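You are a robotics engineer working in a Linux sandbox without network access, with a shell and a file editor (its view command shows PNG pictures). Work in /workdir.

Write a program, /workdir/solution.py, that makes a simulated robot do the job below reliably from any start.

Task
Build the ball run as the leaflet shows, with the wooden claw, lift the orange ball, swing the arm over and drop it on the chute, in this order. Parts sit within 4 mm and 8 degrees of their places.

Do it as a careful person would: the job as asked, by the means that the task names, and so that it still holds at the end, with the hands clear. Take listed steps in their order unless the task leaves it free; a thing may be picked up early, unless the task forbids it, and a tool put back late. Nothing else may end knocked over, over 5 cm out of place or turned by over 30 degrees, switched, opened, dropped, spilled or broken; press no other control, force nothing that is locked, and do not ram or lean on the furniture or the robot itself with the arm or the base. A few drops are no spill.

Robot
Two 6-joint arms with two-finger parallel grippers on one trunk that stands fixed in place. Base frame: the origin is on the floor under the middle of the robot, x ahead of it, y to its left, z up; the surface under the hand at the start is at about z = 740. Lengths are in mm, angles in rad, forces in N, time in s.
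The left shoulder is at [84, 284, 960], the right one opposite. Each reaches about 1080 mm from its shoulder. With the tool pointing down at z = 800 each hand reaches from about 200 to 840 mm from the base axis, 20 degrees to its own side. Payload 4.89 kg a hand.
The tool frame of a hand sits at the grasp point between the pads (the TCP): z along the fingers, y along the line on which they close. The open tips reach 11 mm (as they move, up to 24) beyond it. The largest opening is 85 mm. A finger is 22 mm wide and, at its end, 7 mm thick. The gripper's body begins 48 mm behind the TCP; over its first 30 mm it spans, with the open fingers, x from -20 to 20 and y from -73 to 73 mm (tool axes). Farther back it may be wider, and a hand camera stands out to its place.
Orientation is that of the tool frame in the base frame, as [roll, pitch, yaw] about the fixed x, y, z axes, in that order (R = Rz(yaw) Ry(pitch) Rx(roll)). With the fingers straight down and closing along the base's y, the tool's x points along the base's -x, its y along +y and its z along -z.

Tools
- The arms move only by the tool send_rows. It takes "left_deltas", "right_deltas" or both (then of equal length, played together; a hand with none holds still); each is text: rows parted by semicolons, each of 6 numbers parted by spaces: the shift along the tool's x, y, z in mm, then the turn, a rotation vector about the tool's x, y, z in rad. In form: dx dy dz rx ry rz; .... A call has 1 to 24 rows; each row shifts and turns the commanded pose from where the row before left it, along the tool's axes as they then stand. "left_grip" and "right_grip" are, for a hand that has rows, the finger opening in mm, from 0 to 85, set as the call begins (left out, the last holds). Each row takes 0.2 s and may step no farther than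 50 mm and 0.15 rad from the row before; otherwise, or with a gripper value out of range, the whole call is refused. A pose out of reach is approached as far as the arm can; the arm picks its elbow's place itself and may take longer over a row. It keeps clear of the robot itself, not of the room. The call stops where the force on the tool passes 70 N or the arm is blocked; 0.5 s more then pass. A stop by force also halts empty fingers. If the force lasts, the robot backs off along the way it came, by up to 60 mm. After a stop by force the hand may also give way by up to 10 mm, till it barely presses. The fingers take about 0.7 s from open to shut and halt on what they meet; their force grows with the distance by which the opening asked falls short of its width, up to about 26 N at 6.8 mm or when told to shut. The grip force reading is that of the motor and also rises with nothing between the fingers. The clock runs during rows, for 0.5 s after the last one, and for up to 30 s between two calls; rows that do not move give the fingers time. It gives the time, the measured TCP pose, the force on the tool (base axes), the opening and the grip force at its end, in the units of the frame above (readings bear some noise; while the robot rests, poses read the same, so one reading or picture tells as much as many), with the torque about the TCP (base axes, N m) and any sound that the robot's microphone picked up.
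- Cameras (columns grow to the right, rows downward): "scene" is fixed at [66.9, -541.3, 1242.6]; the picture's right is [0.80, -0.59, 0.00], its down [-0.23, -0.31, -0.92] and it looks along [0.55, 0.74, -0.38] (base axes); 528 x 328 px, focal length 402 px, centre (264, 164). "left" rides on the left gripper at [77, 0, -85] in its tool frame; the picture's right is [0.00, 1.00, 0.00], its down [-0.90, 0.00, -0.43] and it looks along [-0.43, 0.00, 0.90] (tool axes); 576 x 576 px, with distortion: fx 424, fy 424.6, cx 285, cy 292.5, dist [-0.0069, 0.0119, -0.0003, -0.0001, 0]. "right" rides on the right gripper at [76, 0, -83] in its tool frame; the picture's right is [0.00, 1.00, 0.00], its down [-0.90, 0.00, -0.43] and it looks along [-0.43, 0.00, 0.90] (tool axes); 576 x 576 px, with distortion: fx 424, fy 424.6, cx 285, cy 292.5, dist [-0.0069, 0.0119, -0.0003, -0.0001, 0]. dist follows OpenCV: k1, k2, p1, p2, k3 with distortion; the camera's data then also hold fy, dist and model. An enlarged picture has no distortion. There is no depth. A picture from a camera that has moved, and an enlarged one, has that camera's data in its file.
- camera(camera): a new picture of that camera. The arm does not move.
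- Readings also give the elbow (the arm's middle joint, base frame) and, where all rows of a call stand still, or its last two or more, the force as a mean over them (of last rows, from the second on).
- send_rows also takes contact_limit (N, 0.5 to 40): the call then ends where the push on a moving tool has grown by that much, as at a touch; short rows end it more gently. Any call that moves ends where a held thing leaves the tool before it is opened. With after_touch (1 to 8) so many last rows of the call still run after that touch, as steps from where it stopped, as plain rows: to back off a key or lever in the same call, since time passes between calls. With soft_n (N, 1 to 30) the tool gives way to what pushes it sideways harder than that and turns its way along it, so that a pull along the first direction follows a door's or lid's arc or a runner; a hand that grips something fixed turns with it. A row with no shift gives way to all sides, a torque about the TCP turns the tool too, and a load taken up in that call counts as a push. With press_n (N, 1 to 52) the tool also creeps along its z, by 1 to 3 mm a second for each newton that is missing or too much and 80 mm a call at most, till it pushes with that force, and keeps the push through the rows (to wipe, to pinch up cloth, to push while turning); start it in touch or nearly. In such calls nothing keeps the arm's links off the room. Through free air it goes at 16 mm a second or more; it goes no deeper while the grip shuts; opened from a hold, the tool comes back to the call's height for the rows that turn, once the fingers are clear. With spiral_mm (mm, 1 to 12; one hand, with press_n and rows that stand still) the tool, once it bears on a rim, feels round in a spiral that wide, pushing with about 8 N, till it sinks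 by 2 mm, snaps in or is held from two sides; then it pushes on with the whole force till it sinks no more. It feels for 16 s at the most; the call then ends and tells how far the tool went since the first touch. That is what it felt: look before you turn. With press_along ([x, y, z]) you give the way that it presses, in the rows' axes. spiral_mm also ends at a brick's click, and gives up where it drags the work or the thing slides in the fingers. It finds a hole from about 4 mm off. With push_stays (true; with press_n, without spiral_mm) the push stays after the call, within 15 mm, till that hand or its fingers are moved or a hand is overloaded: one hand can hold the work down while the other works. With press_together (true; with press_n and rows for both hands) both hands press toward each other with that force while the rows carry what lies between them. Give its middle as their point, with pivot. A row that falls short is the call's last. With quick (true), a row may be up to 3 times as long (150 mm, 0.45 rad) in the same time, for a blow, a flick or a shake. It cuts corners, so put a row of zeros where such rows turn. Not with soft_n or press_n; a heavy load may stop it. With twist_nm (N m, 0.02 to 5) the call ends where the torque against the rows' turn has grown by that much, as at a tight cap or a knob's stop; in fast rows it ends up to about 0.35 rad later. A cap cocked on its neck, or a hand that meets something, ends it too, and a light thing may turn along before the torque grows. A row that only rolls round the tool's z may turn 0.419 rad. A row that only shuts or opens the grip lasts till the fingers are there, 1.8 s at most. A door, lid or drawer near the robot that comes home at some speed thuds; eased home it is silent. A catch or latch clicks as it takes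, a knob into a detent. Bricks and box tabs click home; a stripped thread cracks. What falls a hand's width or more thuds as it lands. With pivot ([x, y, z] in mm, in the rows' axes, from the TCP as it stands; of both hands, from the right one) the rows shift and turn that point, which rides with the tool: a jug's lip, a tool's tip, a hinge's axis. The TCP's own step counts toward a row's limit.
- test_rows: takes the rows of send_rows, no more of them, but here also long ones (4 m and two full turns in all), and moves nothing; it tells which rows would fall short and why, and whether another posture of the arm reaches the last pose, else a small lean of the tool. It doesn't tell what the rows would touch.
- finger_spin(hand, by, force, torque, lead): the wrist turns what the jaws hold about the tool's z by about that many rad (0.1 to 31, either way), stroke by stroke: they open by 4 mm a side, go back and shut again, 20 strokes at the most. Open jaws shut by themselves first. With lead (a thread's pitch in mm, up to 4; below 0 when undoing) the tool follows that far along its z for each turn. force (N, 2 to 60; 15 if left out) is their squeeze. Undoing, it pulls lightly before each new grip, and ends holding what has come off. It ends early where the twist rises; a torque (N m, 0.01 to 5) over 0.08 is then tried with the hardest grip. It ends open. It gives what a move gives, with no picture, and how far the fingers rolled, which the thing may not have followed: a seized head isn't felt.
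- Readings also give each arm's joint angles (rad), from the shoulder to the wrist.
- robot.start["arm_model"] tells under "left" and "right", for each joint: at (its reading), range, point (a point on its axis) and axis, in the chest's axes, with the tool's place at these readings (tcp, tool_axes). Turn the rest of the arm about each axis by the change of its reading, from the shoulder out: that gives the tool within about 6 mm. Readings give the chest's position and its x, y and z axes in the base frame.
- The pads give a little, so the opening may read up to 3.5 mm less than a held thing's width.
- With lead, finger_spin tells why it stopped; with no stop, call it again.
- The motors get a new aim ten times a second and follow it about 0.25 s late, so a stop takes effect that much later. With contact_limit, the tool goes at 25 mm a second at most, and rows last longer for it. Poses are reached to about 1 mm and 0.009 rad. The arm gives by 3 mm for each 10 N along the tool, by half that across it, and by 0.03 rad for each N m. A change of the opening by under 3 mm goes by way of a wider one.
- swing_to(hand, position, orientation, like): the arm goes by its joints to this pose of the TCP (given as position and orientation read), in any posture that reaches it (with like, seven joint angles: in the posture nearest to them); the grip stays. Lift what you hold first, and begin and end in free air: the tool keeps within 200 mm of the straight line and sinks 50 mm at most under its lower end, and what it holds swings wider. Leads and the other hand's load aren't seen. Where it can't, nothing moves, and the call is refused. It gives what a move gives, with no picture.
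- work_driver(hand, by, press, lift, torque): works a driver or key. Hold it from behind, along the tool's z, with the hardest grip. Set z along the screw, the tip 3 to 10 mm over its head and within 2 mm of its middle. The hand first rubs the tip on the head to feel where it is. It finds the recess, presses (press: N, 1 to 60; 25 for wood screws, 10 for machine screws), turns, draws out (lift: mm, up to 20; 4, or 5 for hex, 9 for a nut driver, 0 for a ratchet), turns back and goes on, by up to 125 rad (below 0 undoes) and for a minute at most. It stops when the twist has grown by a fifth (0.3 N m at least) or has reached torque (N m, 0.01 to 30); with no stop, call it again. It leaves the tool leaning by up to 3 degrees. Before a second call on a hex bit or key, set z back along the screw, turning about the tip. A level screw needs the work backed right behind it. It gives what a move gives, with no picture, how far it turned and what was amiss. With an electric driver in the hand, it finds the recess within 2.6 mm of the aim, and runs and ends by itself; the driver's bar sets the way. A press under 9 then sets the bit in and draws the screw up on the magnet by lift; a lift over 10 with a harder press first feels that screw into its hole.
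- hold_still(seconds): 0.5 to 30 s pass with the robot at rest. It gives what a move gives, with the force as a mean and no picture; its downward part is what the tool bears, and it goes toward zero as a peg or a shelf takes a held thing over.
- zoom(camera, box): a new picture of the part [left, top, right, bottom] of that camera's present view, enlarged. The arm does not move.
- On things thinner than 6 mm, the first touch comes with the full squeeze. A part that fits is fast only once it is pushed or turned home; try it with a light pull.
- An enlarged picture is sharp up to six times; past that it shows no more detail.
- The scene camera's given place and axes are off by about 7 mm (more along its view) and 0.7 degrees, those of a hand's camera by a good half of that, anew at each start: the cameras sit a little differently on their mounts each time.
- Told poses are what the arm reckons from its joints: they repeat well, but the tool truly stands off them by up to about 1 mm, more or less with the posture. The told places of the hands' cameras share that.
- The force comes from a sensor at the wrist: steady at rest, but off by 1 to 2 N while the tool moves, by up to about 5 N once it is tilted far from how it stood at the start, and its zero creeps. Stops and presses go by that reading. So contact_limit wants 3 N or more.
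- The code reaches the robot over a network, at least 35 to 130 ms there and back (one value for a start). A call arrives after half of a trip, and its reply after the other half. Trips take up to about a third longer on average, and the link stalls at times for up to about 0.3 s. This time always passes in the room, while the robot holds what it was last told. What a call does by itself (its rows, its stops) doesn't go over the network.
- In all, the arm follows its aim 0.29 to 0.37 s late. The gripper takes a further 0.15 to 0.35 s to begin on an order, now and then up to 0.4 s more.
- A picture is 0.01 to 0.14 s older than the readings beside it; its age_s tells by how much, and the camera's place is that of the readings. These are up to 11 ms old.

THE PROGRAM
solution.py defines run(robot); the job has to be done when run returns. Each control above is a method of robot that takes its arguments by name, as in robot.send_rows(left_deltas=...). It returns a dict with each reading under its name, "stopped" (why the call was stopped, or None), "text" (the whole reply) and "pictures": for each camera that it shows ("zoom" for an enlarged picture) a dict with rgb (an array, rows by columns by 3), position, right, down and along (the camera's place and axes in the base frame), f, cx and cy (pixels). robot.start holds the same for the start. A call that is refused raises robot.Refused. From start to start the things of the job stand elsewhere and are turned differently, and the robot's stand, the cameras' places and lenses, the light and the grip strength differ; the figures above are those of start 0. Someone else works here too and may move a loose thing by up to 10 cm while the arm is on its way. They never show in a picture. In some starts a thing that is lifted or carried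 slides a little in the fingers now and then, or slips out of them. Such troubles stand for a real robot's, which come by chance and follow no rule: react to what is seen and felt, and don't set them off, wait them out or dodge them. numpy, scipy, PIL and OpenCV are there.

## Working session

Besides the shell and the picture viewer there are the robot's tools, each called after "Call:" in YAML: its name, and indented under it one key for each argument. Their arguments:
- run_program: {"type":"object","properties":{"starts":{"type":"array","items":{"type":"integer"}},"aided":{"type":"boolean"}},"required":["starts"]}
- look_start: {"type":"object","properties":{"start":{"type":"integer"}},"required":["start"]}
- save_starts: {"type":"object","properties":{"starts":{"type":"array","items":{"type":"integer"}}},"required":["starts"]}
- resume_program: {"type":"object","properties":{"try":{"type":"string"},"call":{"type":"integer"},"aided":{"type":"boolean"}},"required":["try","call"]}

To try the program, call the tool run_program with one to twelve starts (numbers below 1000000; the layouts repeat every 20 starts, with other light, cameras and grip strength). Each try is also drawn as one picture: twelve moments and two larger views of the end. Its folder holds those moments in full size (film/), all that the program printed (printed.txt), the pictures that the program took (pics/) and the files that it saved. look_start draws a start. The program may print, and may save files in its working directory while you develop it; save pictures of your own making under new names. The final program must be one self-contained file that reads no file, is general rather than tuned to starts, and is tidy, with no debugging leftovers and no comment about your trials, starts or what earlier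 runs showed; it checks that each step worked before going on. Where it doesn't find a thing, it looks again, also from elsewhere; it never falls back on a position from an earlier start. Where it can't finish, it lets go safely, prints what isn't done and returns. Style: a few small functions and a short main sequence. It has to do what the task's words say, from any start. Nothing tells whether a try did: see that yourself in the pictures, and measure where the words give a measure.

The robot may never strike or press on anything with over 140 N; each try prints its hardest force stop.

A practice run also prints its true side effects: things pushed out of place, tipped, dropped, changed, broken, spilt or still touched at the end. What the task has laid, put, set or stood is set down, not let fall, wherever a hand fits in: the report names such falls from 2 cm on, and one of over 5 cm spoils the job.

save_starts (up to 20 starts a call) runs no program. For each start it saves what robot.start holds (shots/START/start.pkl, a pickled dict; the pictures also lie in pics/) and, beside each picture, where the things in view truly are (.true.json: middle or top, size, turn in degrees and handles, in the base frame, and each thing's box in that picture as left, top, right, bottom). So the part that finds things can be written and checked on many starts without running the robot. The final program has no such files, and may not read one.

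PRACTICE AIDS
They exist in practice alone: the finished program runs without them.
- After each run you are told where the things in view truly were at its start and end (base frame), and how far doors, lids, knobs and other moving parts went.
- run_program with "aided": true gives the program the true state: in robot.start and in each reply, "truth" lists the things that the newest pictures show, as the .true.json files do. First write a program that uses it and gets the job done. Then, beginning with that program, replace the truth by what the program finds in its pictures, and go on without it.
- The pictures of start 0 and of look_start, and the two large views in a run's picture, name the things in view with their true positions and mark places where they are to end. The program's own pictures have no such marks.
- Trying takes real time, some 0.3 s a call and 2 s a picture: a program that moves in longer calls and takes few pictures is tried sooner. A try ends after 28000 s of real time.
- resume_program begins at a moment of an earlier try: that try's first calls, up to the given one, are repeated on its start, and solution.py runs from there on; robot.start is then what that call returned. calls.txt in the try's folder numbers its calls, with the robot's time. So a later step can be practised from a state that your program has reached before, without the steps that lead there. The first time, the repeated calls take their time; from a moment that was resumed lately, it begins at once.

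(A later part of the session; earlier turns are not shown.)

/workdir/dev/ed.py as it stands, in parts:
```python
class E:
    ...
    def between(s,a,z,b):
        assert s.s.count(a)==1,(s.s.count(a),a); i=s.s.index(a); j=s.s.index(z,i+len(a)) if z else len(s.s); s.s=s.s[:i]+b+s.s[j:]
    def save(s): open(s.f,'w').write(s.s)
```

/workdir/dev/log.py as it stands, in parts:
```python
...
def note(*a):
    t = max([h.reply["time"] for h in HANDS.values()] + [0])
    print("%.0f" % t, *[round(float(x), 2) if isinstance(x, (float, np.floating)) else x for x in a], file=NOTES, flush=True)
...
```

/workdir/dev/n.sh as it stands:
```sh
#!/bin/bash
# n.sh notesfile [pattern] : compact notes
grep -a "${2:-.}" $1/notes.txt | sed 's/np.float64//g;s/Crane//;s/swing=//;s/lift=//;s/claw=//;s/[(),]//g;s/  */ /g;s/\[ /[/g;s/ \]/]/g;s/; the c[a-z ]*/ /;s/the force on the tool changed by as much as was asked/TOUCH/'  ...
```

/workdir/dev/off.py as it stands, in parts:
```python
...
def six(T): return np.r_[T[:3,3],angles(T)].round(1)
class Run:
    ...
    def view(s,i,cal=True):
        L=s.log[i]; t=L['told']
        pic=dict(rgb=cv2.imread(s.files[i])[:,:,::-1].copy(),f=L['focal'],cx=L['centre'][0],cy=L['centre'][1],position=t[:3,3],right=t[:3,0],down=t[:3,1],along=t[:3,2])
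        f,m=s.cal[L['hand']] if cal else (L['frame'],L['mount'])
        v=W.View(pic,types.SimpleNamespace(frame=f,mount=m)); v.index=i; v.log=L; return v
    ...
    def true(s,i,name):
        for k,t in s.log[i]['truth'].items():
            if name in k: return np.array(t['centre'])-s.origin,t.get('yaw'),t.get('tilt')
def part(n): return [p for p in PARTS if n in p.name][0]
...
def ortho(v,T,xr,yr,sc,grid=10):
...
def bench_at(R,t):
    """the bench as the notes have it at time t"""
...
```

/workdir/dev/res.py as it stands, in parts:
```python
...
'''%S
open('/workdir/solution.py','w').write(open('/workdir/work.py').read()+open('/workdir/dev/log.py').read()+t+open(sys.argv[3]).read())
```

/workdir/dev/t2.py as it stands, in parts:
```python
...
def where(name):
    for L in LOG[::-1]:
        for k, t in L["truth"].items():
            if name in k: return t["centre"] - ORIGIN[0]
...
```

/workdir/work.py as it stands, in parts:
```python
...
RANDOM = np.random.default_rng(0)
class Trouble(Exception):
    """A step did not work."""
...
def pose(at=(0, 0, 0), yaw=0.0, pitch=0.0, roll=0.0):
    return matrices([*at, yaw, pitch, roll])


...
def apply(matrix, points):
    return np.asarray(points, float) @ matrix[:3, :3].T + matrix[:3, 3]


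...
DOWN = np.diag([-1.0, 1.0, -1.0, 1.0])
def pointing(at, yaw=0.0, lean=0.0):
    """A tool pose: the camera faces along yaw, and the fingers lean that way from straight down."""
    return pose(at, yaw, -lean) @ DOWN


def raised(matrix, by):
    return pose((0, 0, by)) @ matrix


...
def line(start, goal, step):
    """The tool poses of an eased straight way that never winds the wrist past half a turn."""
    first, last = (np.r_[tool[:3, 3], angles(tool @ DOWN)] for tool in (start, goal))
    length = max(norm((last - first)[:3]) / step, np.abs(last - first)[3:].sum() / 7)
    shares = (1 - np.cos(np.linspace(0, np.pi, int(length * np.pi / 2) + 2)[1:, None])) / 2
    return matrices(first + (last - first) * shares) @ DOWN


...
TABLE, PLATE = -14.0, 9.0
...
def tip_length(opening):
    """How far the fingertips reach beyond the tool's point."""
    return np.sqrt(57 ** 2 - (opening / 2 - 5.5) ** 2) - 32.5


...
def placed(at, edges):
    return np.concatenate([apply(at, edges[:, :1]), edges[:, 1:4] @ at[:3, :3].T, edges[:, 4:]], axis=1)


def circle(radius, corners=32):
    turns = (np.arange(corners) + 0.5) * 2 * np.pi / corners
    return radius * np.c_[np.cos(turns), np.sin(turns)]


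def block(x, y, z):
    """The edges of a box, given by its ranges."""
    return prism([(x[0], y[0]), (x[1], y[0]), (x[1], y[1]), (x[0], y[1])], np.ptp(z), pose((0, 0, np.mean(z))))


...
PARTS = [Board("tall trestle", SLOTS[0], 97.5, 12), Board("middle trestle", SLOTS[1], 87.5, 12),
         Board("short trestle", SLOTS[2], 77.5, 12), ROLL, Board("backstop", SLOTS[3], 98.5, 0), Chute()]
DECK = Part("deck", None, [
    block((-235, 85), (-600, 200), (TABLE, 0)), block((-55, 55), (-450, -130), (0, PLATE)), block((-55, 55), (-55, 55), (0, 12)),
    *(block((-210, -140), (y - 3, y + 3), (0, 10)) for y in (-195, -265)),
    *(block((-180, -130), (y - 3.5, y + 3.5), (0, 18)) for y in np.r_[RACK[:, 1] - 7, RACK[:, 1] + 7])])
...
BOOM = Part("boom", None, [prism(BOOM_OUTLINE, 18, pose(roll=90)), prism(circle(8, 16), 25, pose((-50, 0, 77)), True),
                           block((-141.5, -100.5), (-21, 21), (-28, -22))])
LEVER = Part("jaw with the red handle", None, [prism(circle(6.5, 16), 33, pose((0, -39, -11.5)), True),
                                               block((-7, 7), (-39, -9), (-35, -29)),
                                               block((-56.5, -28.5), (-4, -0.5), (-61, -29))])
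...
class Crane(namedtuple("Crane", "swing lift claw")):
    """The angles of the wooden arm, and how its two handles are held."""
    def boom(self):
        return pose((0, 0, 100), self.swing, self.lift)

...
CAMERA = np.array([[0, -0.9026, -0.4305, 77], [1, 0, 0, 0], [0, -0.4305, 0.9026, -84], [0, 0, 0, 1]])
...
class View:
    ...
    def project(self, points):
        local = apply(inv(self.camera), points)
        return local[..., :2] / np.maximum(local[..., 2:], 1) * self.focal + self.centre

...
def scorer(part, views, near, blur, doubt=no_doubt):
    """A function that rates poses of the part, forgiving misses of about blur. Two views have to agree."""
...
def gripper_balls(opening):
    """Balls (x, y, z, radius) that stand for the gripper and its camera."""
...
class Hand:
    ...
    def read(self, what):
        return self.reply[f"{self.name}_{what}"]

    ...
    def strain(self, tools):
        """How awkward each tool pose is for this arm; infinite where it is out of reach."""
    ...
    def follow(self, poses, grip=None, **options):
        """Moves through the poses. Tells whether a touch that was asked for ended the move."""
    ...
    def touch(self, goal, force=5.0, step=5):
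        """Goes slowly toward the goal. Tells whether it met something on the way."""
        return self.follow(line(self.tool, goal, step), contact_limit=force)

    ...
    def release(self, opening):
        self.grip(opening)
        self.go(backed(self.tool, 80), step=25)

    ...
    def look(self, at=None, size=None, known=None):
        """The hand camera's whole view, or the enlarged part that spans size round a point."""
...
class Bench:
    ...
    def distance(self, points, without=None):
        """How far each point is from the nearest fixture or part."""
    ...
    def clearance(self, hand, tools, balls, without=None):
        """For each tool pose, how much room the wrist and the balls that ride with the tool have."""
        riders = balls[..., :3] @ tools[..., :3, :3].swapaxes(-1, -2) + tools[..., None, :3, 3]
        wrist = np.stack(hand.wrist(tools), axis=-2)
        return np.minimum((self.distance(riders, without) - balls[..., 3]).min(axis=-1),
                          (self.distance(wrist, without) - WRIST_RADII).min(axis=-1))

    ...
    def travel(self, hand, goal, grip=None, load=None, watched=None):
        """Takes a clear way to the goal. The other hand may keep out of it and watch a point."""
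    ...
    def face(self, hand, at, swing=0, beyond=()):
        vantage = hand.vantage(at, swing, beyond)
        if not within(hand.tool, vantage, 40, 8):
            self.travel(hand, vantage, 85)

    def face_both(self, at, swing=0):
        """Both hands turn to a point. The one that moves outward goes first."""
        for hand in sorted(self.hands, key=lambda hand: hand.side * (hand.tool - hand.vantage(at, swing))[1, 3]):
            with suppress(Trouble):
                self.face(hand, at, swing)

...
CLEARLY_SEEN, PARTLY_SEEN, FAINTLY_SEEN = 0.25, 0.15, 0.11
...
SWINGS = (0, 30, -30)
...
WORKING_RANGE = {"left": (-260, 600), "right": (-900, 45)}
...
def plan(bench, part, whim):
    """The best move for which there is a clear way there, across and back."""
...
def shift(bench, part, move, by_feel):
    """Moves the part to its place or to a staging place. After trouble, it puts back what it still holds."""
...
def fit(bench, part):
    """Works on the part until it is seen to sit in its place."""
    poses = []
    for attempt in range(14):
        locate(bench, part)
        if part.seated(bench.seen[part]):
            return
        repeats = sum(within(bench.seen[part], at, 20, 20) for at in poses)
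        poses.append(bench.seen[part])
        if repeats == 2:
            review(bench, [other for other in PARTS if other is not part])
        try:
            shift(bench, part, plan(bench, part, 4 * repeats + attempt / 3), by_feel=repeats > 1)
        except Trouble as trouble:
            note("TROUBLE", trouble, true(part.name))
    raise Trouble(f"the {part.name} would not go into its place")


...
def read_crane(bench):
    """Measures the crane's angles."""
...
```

View /tmp/a.png

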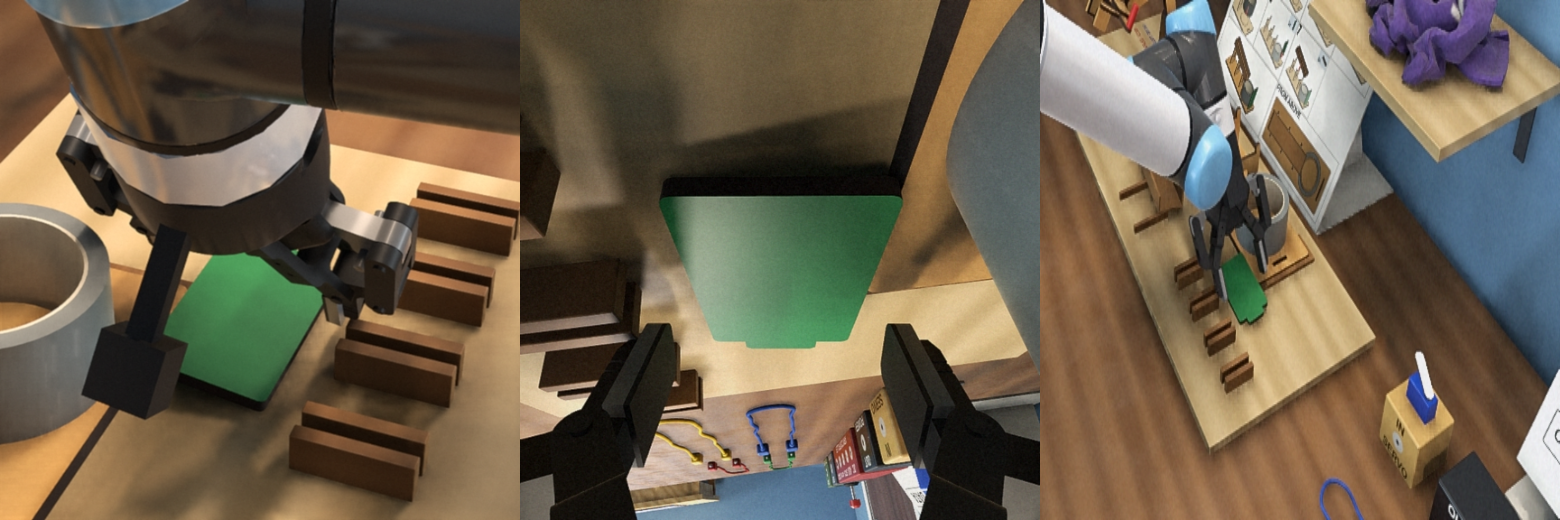

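```bash
cd /workdir; cp work.py dev/work_018.py; cat > /tmp/q.py <<'E'
import sys; sys.path.insert(0,'/workdir/dev')
from off import *
R=Run('runs/019_start67'); R.files=sorted(glob.glob(R.dir+'/pics/*_zoom.png'))[-3:-1]
v=R.view(0); T=v.log['tools']['right']; sc=1.6
im=cv2.resize(v.rgb[:,:,::-1],None,fx=sc,fy=sc); im=(255*(im/255.)**.6).astype(np.uint8)
C=apply(T@CAMERA,np.array(list(product((-16,16),(-16,16),(-24,0))),float)); U=(v.project(C)*sc).astype(int)
for i in range(8):
    for b in (1,2,4):
        if not i&b: cv2.line(im,tuple(U[i].tolist()),tuple(U[i|b].tolist()),(255,255,0),1)
print(C.round(), np.hypot(C[:,0],C[:,1]+375).round())
for x,y,z,r in gripper_balls(70):
    p=apply(T,(x,y,z)); cv2.circle(im,tuple((v.project(p)*sc).astype(int).tolist()),int(r*sc*v.focal/norm(p-v.camera[:3,3])),(0,255,0),1)
b=bench_at(R:=Run('runs/018_start67'),663); G=gripper_balls(70)
print((b.distance(apply(T,G[:,:3]),part('back'))-G[:,3]).round())
cv2.imwrite('/tmp/a.png',cv2.rotate(im,cv2.ROTATE_180))
E
python /tmp/q.py
```

```text
[[-103. -307.   64.]
 [-102. -327.   51.]
 [-107. -324.   91.]
 [-106. -344.   78.]
 [ -71. -308.   68.]
 [ -70. -328.   55.]
 [ -75. -325.   95.]
 [ -74. -345.   82.]] [124. 113. 118. 110.  98.  85.  90.  80.]
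[24. 28. 35. 35. 18. 24. 31. 30. 14. 20. 27. 24. 18.  7. 12. 28. 32. 12. 13. 17. 23.  6.  7. 13. 19.  4.  5.  9. 15. 19. 26. 37. 55. 56. 47. 28. 47. 95. 87.]
```

View /tmp/a.png

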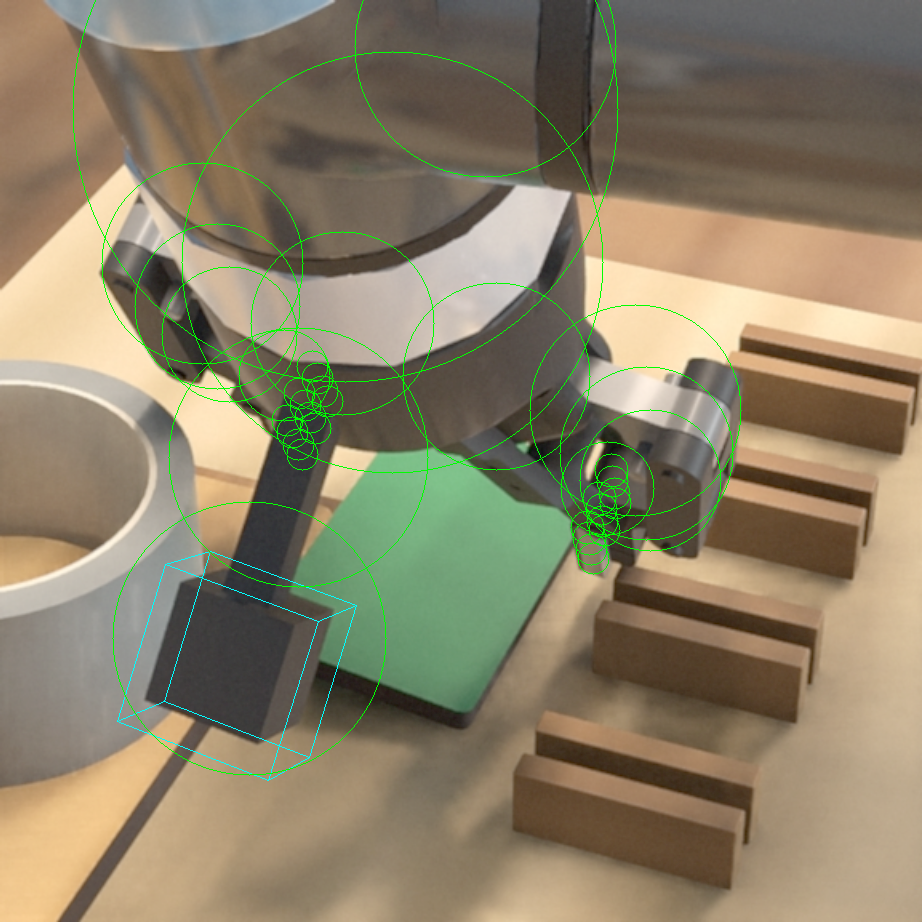

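```bash
cd /workdir; cat > /tmp/q.py <<'E'
import sys; sys.path.insert(0,'/workdir/dev')
from off import *
R=Run('runs/019_start67'); R.files=sorted(glob.glob(R.dir+'/pics/*_zoom.png'))[-3:-1]
v=R.view(0); T=v.log['tools']['right']
# rack corner in the tool frame
for y in (-424,-430,-435,-440,-446): print(apply(inv(T),(-130,y,18)).round(1), 'pad',70.5/2,'tip',tip_length(70.5))
P=T@np.array([[0,0,1,0],[1,0,0,0],[0,-1,0,0],[0,0,0,1.]])
ims=[ortho(v,P,(-80,-10),(-30,60),6)]
# a face-on view of the right gripper from the left camera
R=Run('runs/018_start67'); c=[]
for i,L in enumerate(R.log):
    if L['hand']=='left' and i>20:
        T=L['tools']['right']; v=R.view(i); e=apply(inv(T),v.camera[:3,3]); u=v.project(apply(T,(0,0,-20)))
        if 100<u.min() and u.max()<476: c.append((abs(e[0])/norm(e),i))
for s,i in sorted(c)[::-1][:3]:
    v=R.view(i); T=v.log['tools']['right']; o=v.log['openings']['right']; print(s,i,o,tip_length(o))
    ims.append(ortho(v,T@np.array([[0,0,1,0],[1,0,0,-o/2],[0,-1,0,tip_length(o)],[0,0,0,1.]]),(-55,15),(-10,80),6))
cv2.imwrite('/tmp/a.png',np.hstack(ims))
E
python /tmp/q.py
```

```text
[ 24.7 -46.3  -0.5] pad 35.25 tip 16.12034039370765
[ 19.7 -46.2   2.7] pad 35.25 tip 16.12034039370765
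[ 15.4 -46.1   5.3] pad 35.25 tip 16.12034039370765
[ 11.2 -46.    8. ] pad 35.25 tip 16.12034039370765
[  6.1 -45.9  11.2] pad 35.25 tip 16.12034039370765
0.6798540446289993 64 11.2 24.499912280634256
0.6798531380695414 62 11.2 24.499912280634256
0.42656931264882314 77 64.4 17.859805400736008
```

View /tmp/a.png

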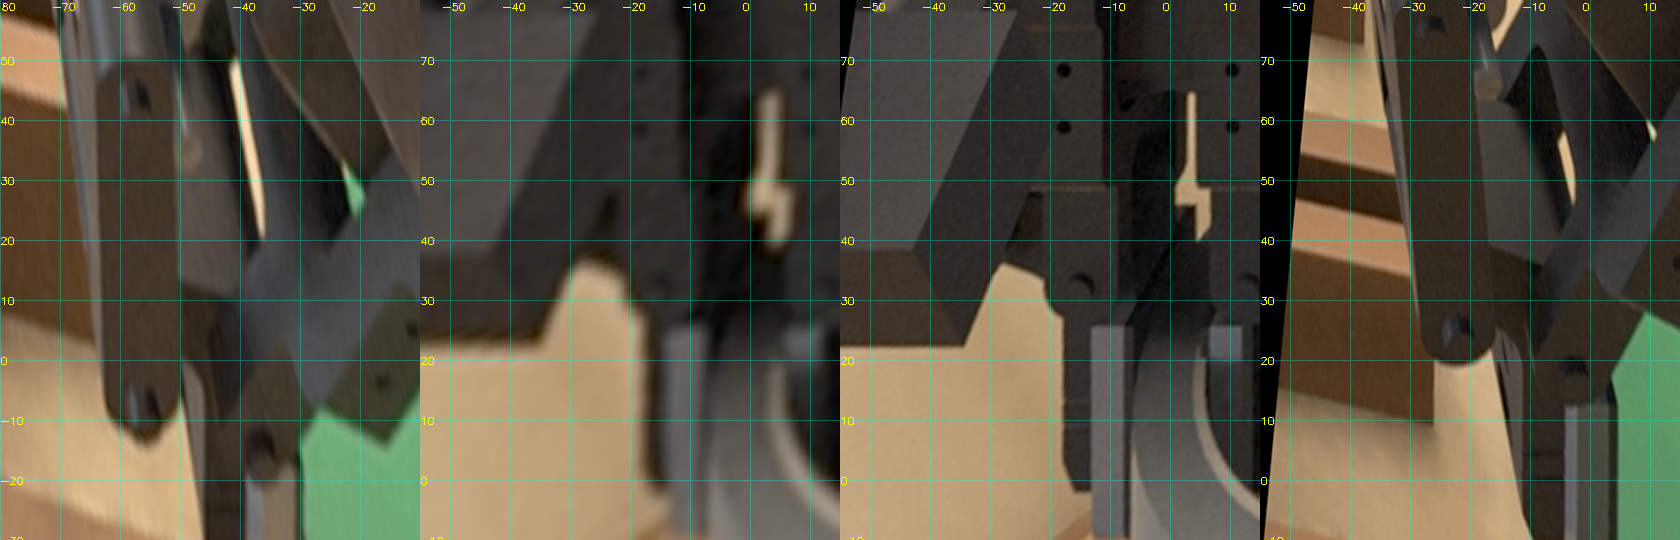

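```bash
cd /workdir; cat dev/ed.py; python - <<'E'
import sys; sys.path.insert(0,'/workdir/dev')
from ed import E
e=E()
e.r('''    finger = [(x, pad + 3.5, tip - z, 4) for x, z in product((-7.5, 0, 7.5), (4, 11, 19, 27))]
''','''    finger = [(x, pad + 3.5, tip - 4, 4) for x in (-7.5, 0, 7.5)]
    finger += [(x, pad + 6, tip - z, 6.5) for x, z in product((-5.5, 5.5), (12, 20, 28))]
''')
e.r('''            return move
    raise Trouble(f"no grasp fits the {part.name}")
''','''            return move
    return None
''')
e.r('''"""The best move for which there is a clear way there, across and back."""''','''"""The best move for which there is a clear way there, across and back, if there is one."""''')
e.r('''def review(bench, others):''','''def drag(bench, part):
    """Slides a part that is hard to take toward more room, with the shut fingertips pressed on it."""
    at = bench.seen[part]
    hand = bench.right if at[1, 3] < WORKING_RANGE["right"][1] else bench.left
    spot = apply(at, (0, 0, -part.half[2] / 2)) + (0, 0, tip_length(0) + 8)

    def promise(option):
        start, step = option
        shifts = np.array([pose(step * share) for share in np.linspace(0, 1, 9)])
        points = np.array([apply(shift @ at, part.points[:150]) for shift in shifts])
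        snag = min(bench.distance(points[2:], part).min() + 3, bench.clearance(hand, shifts @ start, gripper_balls(0), part).min(), 0)
        room = bench.distance(points[-1] * (1, 1, 0) + (0, 0, 40), part).clip(None, 40).mean()
        return 3 * room + 2 * snag - hand.strain(shifts @ start).max() + RANDOM.uniform(0, 2)

    steps = [apply(pose(yaw=yaw), (length, 0, 0)) for yaw, length in product(range(0, 360, 15), (45, 85))]
    tool, step = max(product([pointing(spot, yaw) for yaw in (-90, -45, 0, 45, 90)], steps), key=promise)
    note("drag", hand.name, six(tool @ DOWN), step, promise((tool, step)))
    bench.travel(hand, raised(tool, 70), 1, watched=spot)
    try:
        hand.touch(raised(tool, -20), 4)
        hand.follow(line(hand.tool, pose(step) @ hand.tool, 6.5), press_n=5)
        note(" dragged", six(hand.tool @ DOWN), hand.read("contact_force"), true(part.name))
        bench.seen[part] = pose(step) @ at
    finally:
        hand.release(1)


def review(bench, others):''')
e.r('''            shift(bench, part, plan(bench, part, 4 * repeats + attempt / 3), by_feel=repeats > 1)
''','''            move = None if repeats in (3, 6, 9) else plan(bench, part, 4 * repeats + attempt / 3)
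            if move:
                shift(bench, part, move, by_feel=repeats > 1)
            else:
                drag(bench, part)
''')
e.save()
E
cat > /tmp/b.py <<'E'
def body(b,robot):
    p=PARTS[4]; drag(b,p); fit(b,p); note("FITTED",true(p.name))
E
python dev/res.py runs/018_start67 587 /tmp/b.py
```

```text
class E:
    def __init__(s,f='/workdir/work.py'): s.f=f; s.s=open(f).read()
    def r(s,a,b):
        assert s.s.count(a)==1,(s.s.count(a),a); s.s=s.s.replace(a,b)
    def between(s,a,z,b):
        assert s.s.count(a)==1,(s.s.count(a),a); i=s.s.index(a); j=s.s.index(z,i+len(a)) if z else len(s.s); s.s=s.s[:i]+b+s.s[j:]
    def save(s): open(s.f,'w').write(s.s)
```

Call:
resume_program:
  try: "018_start67"
  call: 287
  aided: true

```text
start 67: the program ran to its end; ended at 992 s after 181 calls; force stops 0; side effects: none; picture: runs/020_start67/film.png
truly, at the start (base frame, mm): tall trestle middle [730.0, -305.0, 802.0], turned 0.0 degrees; middle trestle middle [730.0, -360.0, 797.0], turned 0.0 degrees; short trestle middle [730.0, -250.0, 793.0], turned 0.0 degrees; long card chute middle [761.0, -40.0, 772.0], turned -96.0 degrees; cloth tape roll middle [696.0, 277.0, 778.0], turned -122.0 degrees; green backstop middle [730.0, -415.0, 803.0], turned 0.0 degrees; wooden claw middle [748.0, 99.0, 910.0], turned to 0.0 degrees (shut 0.0, open 22.0); orange ball middle [715.0, 130.0, 804.0], turned 90.0 degrees; claw finger middle [733.0, 148.0, 910.0], turned to 0.0 degrees (shut 0.0, open 22.0); arm boom middle [845.0, 130.0, 905.0], turned to 34.8 degrees (shut 0.0, open 35.0)
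truly, at the end (base frame, mm): tall trestle middle [885.0, -35.0, 803.0], turned 0.0 degrees; middle trestle middle [885.0, -106.0, 798.0], turned 0.0 degrees; short trestle middle [886.0, -176.0, 793.0], turned 0.0 degrees; long card chute middle [761.0, -40.0, 772.0], turned -96.0 degrees; cloth tape roll middle [884.0, -246.0, 787.0], turned 164.0 degrees; green backstop middle [885.0, -307.0, 804.0], turned -179.0 degrees; wooden claw middle [747.0, 99.0, 907.0], turned to 0.8 degrees (shut 0.0, open 22.0); orange ball middle [715.0, 130.0, 804.0], turned 90.0 degrees; arm boom middle [843.0, 130.0, 904.0], turned to 33.4 degrees (shut 0.0, open 35.0); claw finger middle [731.0, 148.0, 906.0], turned to 0.8 degrees (shut 0.0, open 22.0); arm deck middle [810.0, -70.0, 765.0], turned -90.0 degrees; course plate middle [886.0, -160.0, 761.0], turned -90.0 degrees; purple t-shirt middle [1068.0, -400.0, 1085.0], its own corners (two of the hem, then the upper outer ends) [[1119.0, -411.0, 1052.0], [1113.0, -374.0, 1051.0], [1041.0, -341.0, 1051.0], [1074.0, -512.0, 1057.0]], the middle of its top edge [1019.0, -413.0, 1051.0], 17% lying open; arm turret middle [885.0, 130.0, 796.0], turned to 0.0 degrees (shut 0.0, open 90.0); ball run leaflet middle [1085.0, -70.0, 873.0], turned -90.0 degrees
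truly, parts that move: wooden claw turns from 0 (shut) to 22 (open) degrees: 0 at the start, 0 to 0.8 on the way, 0.8 at the end; claw finger turns from 0 (shut) to 22 (open) degrees: 0 at the start, 0 to 0.8 on the way, 0.8 at the end; arm boom turns from 0 (shut) to 35 (open) degrees: 34.8 at the start, 33.4 to 34.8 on the way, 33.4 at the end; arm turret turns from 0 (shut) to 90 (open) degrees: 0 at the start, 0 to 0 on the way, 0 at the end
```

```bash
cd /workdir; dev/n.sh runs/020_start67 'drag\|inspect\|plan\|TROUBLE\|grip\|touch\|FITTED\|search' 170
```

```text
588 drag right [-82.9 -468.9 38.8 45. 0. 0.] [22. -82.1 0.] 119.98
603 dragged [-62.1 -551.1 30.4 44.8 -0.1 0.1] [-0.6 1.9 4.2] TRUE [-68 -515 3] y8 t90
613 inspect backstop 0 0.47 [-67.4 -515.3 2.9 -172.4 -0.1 90.2] TRUE [-68 -515 3] y8 t90 [0.47 0.19 0.31 0.13]
613 plan 25.26 right 70 [-68. -507. 23. -82. -20. -0.] -> [-293. -250. 43. -30. 70. 0.]
646 grip 3.72 56.0 [-0.9 -0.3 3.2] TRUE [-69 -515 3] y7 t90
666 TROUBLE the backstop slipped or met something on its way TRUE [-152 -411 21] y25 t90
677 inspect backstop 4 0.06 [-179.7 -409.7 66.2 117.5 -5.7 109.2] TRUE [-152 -411 21] y25 t90 [0.05 0.04 0.04 0.06]
685 search backstop 6 [-162. -400. 20.] 0.38 [-151.2 -411.9 19.8 -154.6 -0.3 90.3]
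697 inspect backstop 8 0.5 [-151.1 -411.8 20.3 -154.5 -0. 90.1] TRUE [-152 -411 21] y25 t90 [0.5 0.12 0.34 0.08]
697 plan 23.96 right 70 [-155. -405. 40. -64. -20. -0.] -> [-293. -250. 43. -30. 70. 0.]
728 grip 8.44 56.0 [7.9 2.4 1.8] TRUE [-150 -411 21] y25 t90
758 touch [-0.42 0.35 0.09] TRUE [-310 -240 35] y60 t0
774 inspect backstop 15 0.34 [-310.3 -239.9 34.7 -120.1 0. 0.1] TRUE [-310 -240 35] y60 t0 [0.34 0.08 0.23 0.08]
774 plan 7.31 right 20 [-312. -242. 81. 60. -22. -0.] -> [-3. -436. 96. 0. -22. 0.]
790 grip -0.42 6.1 [0.2 0.3 -0.1] TRUE [-311 -239 35] y59 t0
807 TROUBLE the backstop slipped or met something on its way TRUE [-235 -280 5] y140 t76
814 inspect backstop 19 0.06 [-246.9 -345.3 66. 51.9 -30.3 -176.6] TRUE [-235 -280 5] y140 t76 [0.06 0.03 0.06 0.03]
821 search backstop 21 [-247. -329. 20.] 0.37 [-234.4 -280.7 3.8 140. 14.4 76.4]
834 inspect backstop 23 0.43 [-234.4 -280.7 4.3 140. 14.1 75.9] TRUE [-235 -280 5] y140 t76 [0.43 0.13 0.32 0.15]
834 plan 23.0 right 70 [-237. -275. 25. 46. 17. -15.] -> [-328. -140. 43. 30. -58. -0.]
864 grip 7.35 56.0 [-1.0 -1.0 1.1] TRUE [-236 -280 5] y140 t77
888 touch [0.2 -0.11 0.47] TRUE [-310 -130 35] y120 t0
899 inspect backstop 30 0.29 [-309.8 -129.9 33.4 120.1 -0.1 -0.2] TRUE [-310 -130 35] y120 t0 [0.29 0.09 0.22 0.09]
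899 plan 7.74 right 20 [-311. -128. 80. -60. -8. 0.] -> [-3. -436. 96. 0. -8. 0.]
899 plan 8.46 right 20 [-311. -128. 80. -60. -22. 0.] -> [-3. -436. 96. 0. -22. 0.]
928 grip 0.73 6.1 [-1.2 -0.6 1.0] TRUE [-310 -130 35] y120 t0
983 touch [-0.15 0.39 0.16] TRUE [0 -436 50] y-179 t0
992 inspect backstop 37 0.41 [0.4 -436.9 49.6 -179.1 -0.2 0.2] TRUE [0 -437 50] y-179 t0 [0.41 0.08 0.34 0.11]
992 FITTED TRUE [0 -437 50] y-179 t0
```

```bash
cd /workdir; for d in runs/018_start*; do echo "$d grips=$(grep -c ' grip ' $d/notes.txt) end=$(tail -1 $d/notes.txt | cut -d' ' -f1) orange=$(grep ' orange [0-9]' $d/notes.txt | awk '{printf "%d ",$NF}') crane=$(grep -c 'crane' $d/notes.txt) spirals=$(grep -c spiral $d/notes.txt)"; grep TROUBLE $d/notes.txt | head -4 | tr -s ' ' | cut -c1-130; done; python - <<'E'
import glob,re
for d in sorted(glob.glob('/workdir/runs/018_start*')):
    t=open(d+'/notes.txt').read()
    c=[(float(a),float(b)) for a,b in re.findall(r'crane \d+ Crane\(.*\) (\S+) (\S+) TRUE',t)]
    k=[float(a) for a in re.findall(r' deck \d+ (\S+)',t)]
    print(d[-2:],'boom',min([a for a,b in c],default=0),'lever',min([b for a,b in c],default=0),'deck',min(k))
E
```

```text
runs/018_start61 grips=6 end=771 orange=584 415 431 499  crane=7 spirals=1
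runs/018_start64 grips=8 end=958 orange=599 441 471 334  crane=7 spirals=4
589 TROUBLE the backstop slipped or met something on its way TRUE [ -26 -489 8] y-7 t84
runs/018_start66 grips=7 end=982 orange=607 469 498 439  crane=7 spirals=6
runs/018_start67 grips=7 end=1166 orange= crane=0 spirals=4
560 TROUBLE the backstop slipped or met something on its way TRUE [ -83 -444 7] y-1 t90
620 TROUBLE the fingers met something on their way to the backstop TRUE [ -83 -444 7] y-1 t90
667 TROUBLE the fingers met something on their way to the backstop TRUE [ -83 -444 7] y-1 t90
753 TROUBLE the left hand stopped in row 1 (right hand): the held thing left the tool; the commanded pose is now the measured one 
runs/018_start71 grips=7 end=913 orange=556 404 462 365  crane=7 spirals=3
runs/018_start72 grips=9 end=1184 orange=556 371 428 339  crane=7 spirals=8
747 TROUBLE the tape roll has been moved TRUE [-335 -53 10] y164 t0
runs/018_start73 grips=8 end=974 orange=551 373 412 602  crane=7 spirals=4
522 TROUBLE the tape roll slipped or met something on its way TRUE [-311 -335 10] y103 t0
runs/018_start74 grips=7 end=919 orange=590 458 452 567  crane=7 spirals=4
459 TROUBLE the tape roll has been moved TRUE [-345 -67 10] y72 t0
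runs/018_start75 grips=8 end=973 orange=571 419 421 160  crane=7 spirals=4
runs/018_start77 grips=7 end=858 orange=596 473 457 604  crane=7 spirals=4
runs/018_start78 grips=7 end=890 orange=588 471 478 456  crane=7 spirals=4
runs/018_start79 grips=7 end=892 orange=580 426 475 547  crane=7 spirals=4
61 boom 0.26 lever 0.14 deck 0.14
64 boom 0.24 lever 0.16 deck 0.13
66 boom 0.2 lever 0.15 deck 0.15
67 boom 0 lever 0 deck 0.09
71 boom 0.23 lever 0.09 deck 0.14
72 boom 0.26 lever 0.14 deck 0.11
73 boom 0.28 lever 0.16 deck 0.07
74 boom 0.26 lever 0.12 deck 0.09
75 boom 0.28 lever 0.16 deck 0.07
77 boom 0.29 lever 0.15 deck 0.14
78 boom 0.27 lever 0.16 deck 0.06
79 boom 0.23 lever 0.12 deck 0.12
```

```bash
cd /workdir; python - <<'E'
import sys; sys.path.insert(0,'/workdir/dev')
from ed import E
e=E()
e.r('''    """Makes sure that a camera sees enough of the ball's colour round a point."""
    for hand in bench.hands:
        view = hand.look(at, 200)
''','''    """Makes sure that a camera sees enough of the ball's colour round a point, if need be from other sides."""
    for swing, hand in product(SWINGS, bench.hands):
        if swing:
            bench.face_both(at, swing)
        view = hand.look(at, 200)
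''')
e.between('def read_crane(bench):','def take_handle','''def read_crane(bench):
    """Measures the crane's angles, from more sides if in doubt."""
    middle, views = np.array([-60, -60, 130]), []

    def best(part, frame, states, blur):
        return states[scorer(part, views, middle, blur)(np.array([frame(state) for state in states])).argmax()]

    for swing in SWINGS:
        bench.face(bench.left, middle, swing)
        bench.face(bench.right, middle - (0, 110, 0), swing)
        views += [hand.look(middle, 340) for hand in bench.hands]
        rough = best(BOOM, Crane.boom, [Crane(*pair, 0) for pair in product(range(0, 91, 2), range(0, 37, 2))], 2)
        offsets = product(np.arange(-2.5, 2.6, 0.25), repeat=2)
        fine = best(BOOM, Crane.boom, [Crane(rough.swing + a, rough.lift + b, 0) for a, b in offsets], 0.6)
        if scorer(BOOM, views, middle, 0.6)(fine.boom()) > PARTLY_SEEN:
            bench.crane = best(LEVER, Crane.lever, [fine._replace(claw=claw) for claw in np.arange(-2, 25, 0.5)], 1)
            note("crane", views[0].index, bench.crane, scorer(BOOM, views, middle, 0.6)(fine.boom()), true("turret", "boom", "wooden claw", "orange ball"))
            return
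    raise Trouble("the crane is not to be made out")


''')
e.r('''        snag = min(bench.distance(points[2:], part).min() + 3, bench.clearance(hand, shifts @ start, gripper_balls(0), part).min(), 0)
''','''        clearance = bench.clearance(hand, shifts @ start, gripper_balls(0), part).min()
        snag = min(bench.distance(points[2:], part).min() + 3, clearance, 0)
''')
e.save()
E
cat > dev/strip.py <<'E'
import re
s=open('/workdir/work.py').read()
a=s.index("        try:\n            move = None"); b=s.index("        except Trouble as trouble:\n            note(",a)
s=s[:a]+s[a:b].replace("        try:","        with suppress(Trouble):",1)+s[b:].split("\n",1)[1]
s="".join(l for l in s.splitlines(True) if not re.match(r"\s*note\(",l))
assert "note(" not in s
open('/workdir/solution.py','w').write(s)
E
python dev/strip.py; python -m pyflakes solution.py 2>&1 | head; python -c "import solution"; wc -l solution.py; awk 'length>120{print NR": "length": "$0}' solution.py
python - <<'E'
import re,glob,ast,collections
s=open('/workdir/solution.py').read()
c=collections.Counter(re.findall(r'[A-Za-z_]\w*',s))
T=ast.parse(s); names=set()
for n in ast.walk(T):
    if isinstance(n,(ast.FunctionDef,ast.ClassDef)): names.add(n.name)
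    if isinstance(n,ast.Name) and isinstance(n.ctx,ast.Store): names.add(n.id)
    if isinstance(n,ast.alias): names.add(n.asname or n.name)
print([n for n in names if c[n]<2])
import numpy as np
for d in sorted(glob.glob('/workdir/runs/018_start*')):
    for m in re.finditer(r'(\d+) +deck \d+ (\S+) \[.*?\] \[(.*?)\]',open(d+'/notes.txt').read()):
        v=np.array(m[3].split(),float).reshape(2,2); sh=np.linalg.norm(v,axis=1).max()
        if sh>2.5 and float(m[2])>.12: print(d[-2:],m[1],m[2],v.ravel())
E
```

```text
python3.13: No module named pyflakes
1159 solution.py
262: 129:     block((-235, 85), (-600, 200), (TABLE, 0)), block((-55, 55), (-450, -130), (0, PLATE)), block((-55, 55), (-55, 55), (0, 12)),
266: 124: BOOM_OUTLINE = [(-7.5, -7.4), (7, 7.9), (-44.5, 64.7), (-55.5, 64.7), (-117.5, -5), (-118.5, -14), (-103, -20), (-50, 38.6)]
334: 122:                 cv2.polylines(masks[layer], np.int32(ends[shown & along & (widths == width)] + 0.5), False, 1, int(width))
418: 122:         shares = [np.concatenate([support(part, edges, chunk, *pair) for chunk in chunks]) for pair in zip(views, fields)]
526: 123:         return np.where(possible, 3 * (1 + tools[..., 2, 2]) + (1 + twist) ** 2 / 2 + 20 * straight ** 4 + cramped, np.inf)
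729: 127:         return np.concatenate([DECK.edges, *(placed(at, part.edges) for part, at in self.seen.items() if part is not without)])
839: 122:         yield from islice((at for at in places if bench.distance(apply(raised(at, 20), part.points), part).min() > 18), 2)
[]
64 276 0.13 [-1.18 -4.84 -7.7  -4.76]
```

```bash
cd /workdir; python - <<'E'
import sys; sys.path.insert(0,'/workdir/dev')
from ed import E
e=E()
e.r('''block((-55, 55), (-450, -130), (0, PLATE)), block((-55, 55), (-55, 55), (0, 12)),''','''block((-55, 55), (-450, -130), (0, PLATE)),
    block((-55, 55), (-55, 55), (0, 12)),''')
e.r('''(-55.5, 64.7), (-117.5, -5),''','''(-55.5, 64.7),
                (-117.5, -5),''')
e.r('''                cv2.polylines(masks[layer], np.int32(ends[shown & along & (widths == width)] + 0.5), False, 1, int(width))
''','''                strokes = np.int32(ends[shown & along & (widths == width)] + 0.5)
                cv2.polylines(masks[layer], strokes, False, 1, int(width))
''')
e.r('''for chunk in chunks]) for pair in zip(views, fields)]''','''for chunk in chunks])
                  for pair in zip(views, fields)]''')
e.r('''        return np.where(possible, 3 * (1 + tools[..., 2, 2]) + (1 + twist) ** 2 / 2 + 20 * straight ** 4 + cramped, np.inf)
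''','''        awkward = 3 * (1 + tools[..., 2, 2]) + (1 + twist) ** 2 / 2 + 20 * straight ** 4
        return np.where(possible, awkward + cramped, np.inf)
''')
e.r('''        return np.concatenate([DECK.edges, *(placed(at, part.edges) for part, at in self.seen.items() if part is not without)])
''','''        parts = [placed(at, part.edges) for part, at in self.seen.items() if part is not without]
        return np.concatenate([DECK.edges, *parts])
''')
e.r('''        yield from islice((at for at in places if bench.distance(apply(raised(at, 20), part.points), part).min() > 18), 2)
''','''        free = (at for at in places if bench.distance(apply(raised(at, 20), part.points), part).min() > 18)
        yield from islice(free, 2)
''')
e.save()
E
python dev/strip.py; python -c "import solution"; awk 'length>120' solution.py | wc -l; grep -n 'open(\|print(\|truth' solution.py; sed -n '/^def fit/,/^# ---/p' solution.py; cp work.py dev/work_021.py; cp solution.py dev/solution_021.py
```

```text
0
1164:            print(f"Stopped: {trouble}. Not done: {', '.join(list(steps)[done:])}.")
1166:    print("The ball run is built, and the ball has rolled down the chute into the tape roll.")
def fit(bench, part):
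    """Works on the part until it is seen to sit in its place."""
    poses = []
    for attempt in range(14):
        locate(bench, part)
        if part.seated(bench.seen[part]):
            return
        repeats = sum(within(bench.seen[part], at, 20, 20) for at in poses)
        poses.append(bench.seen[part])
        if repeats == 2:
            review(bench, [other for other in PARTS if other is not part])
        with suppress(Trouble):
            move = None if repeats in (3, 6, 9) else plan(bench, part, 4 * repeats + attempt / 3)
            if move:
                shift(bench, part, move, by_feel=repeats > 1)
            else:
                drag(bench, part)
    raise Trouble(f"the {part.name} would not go into its place")


# ---------------------------------------------------------------- working the crane
```

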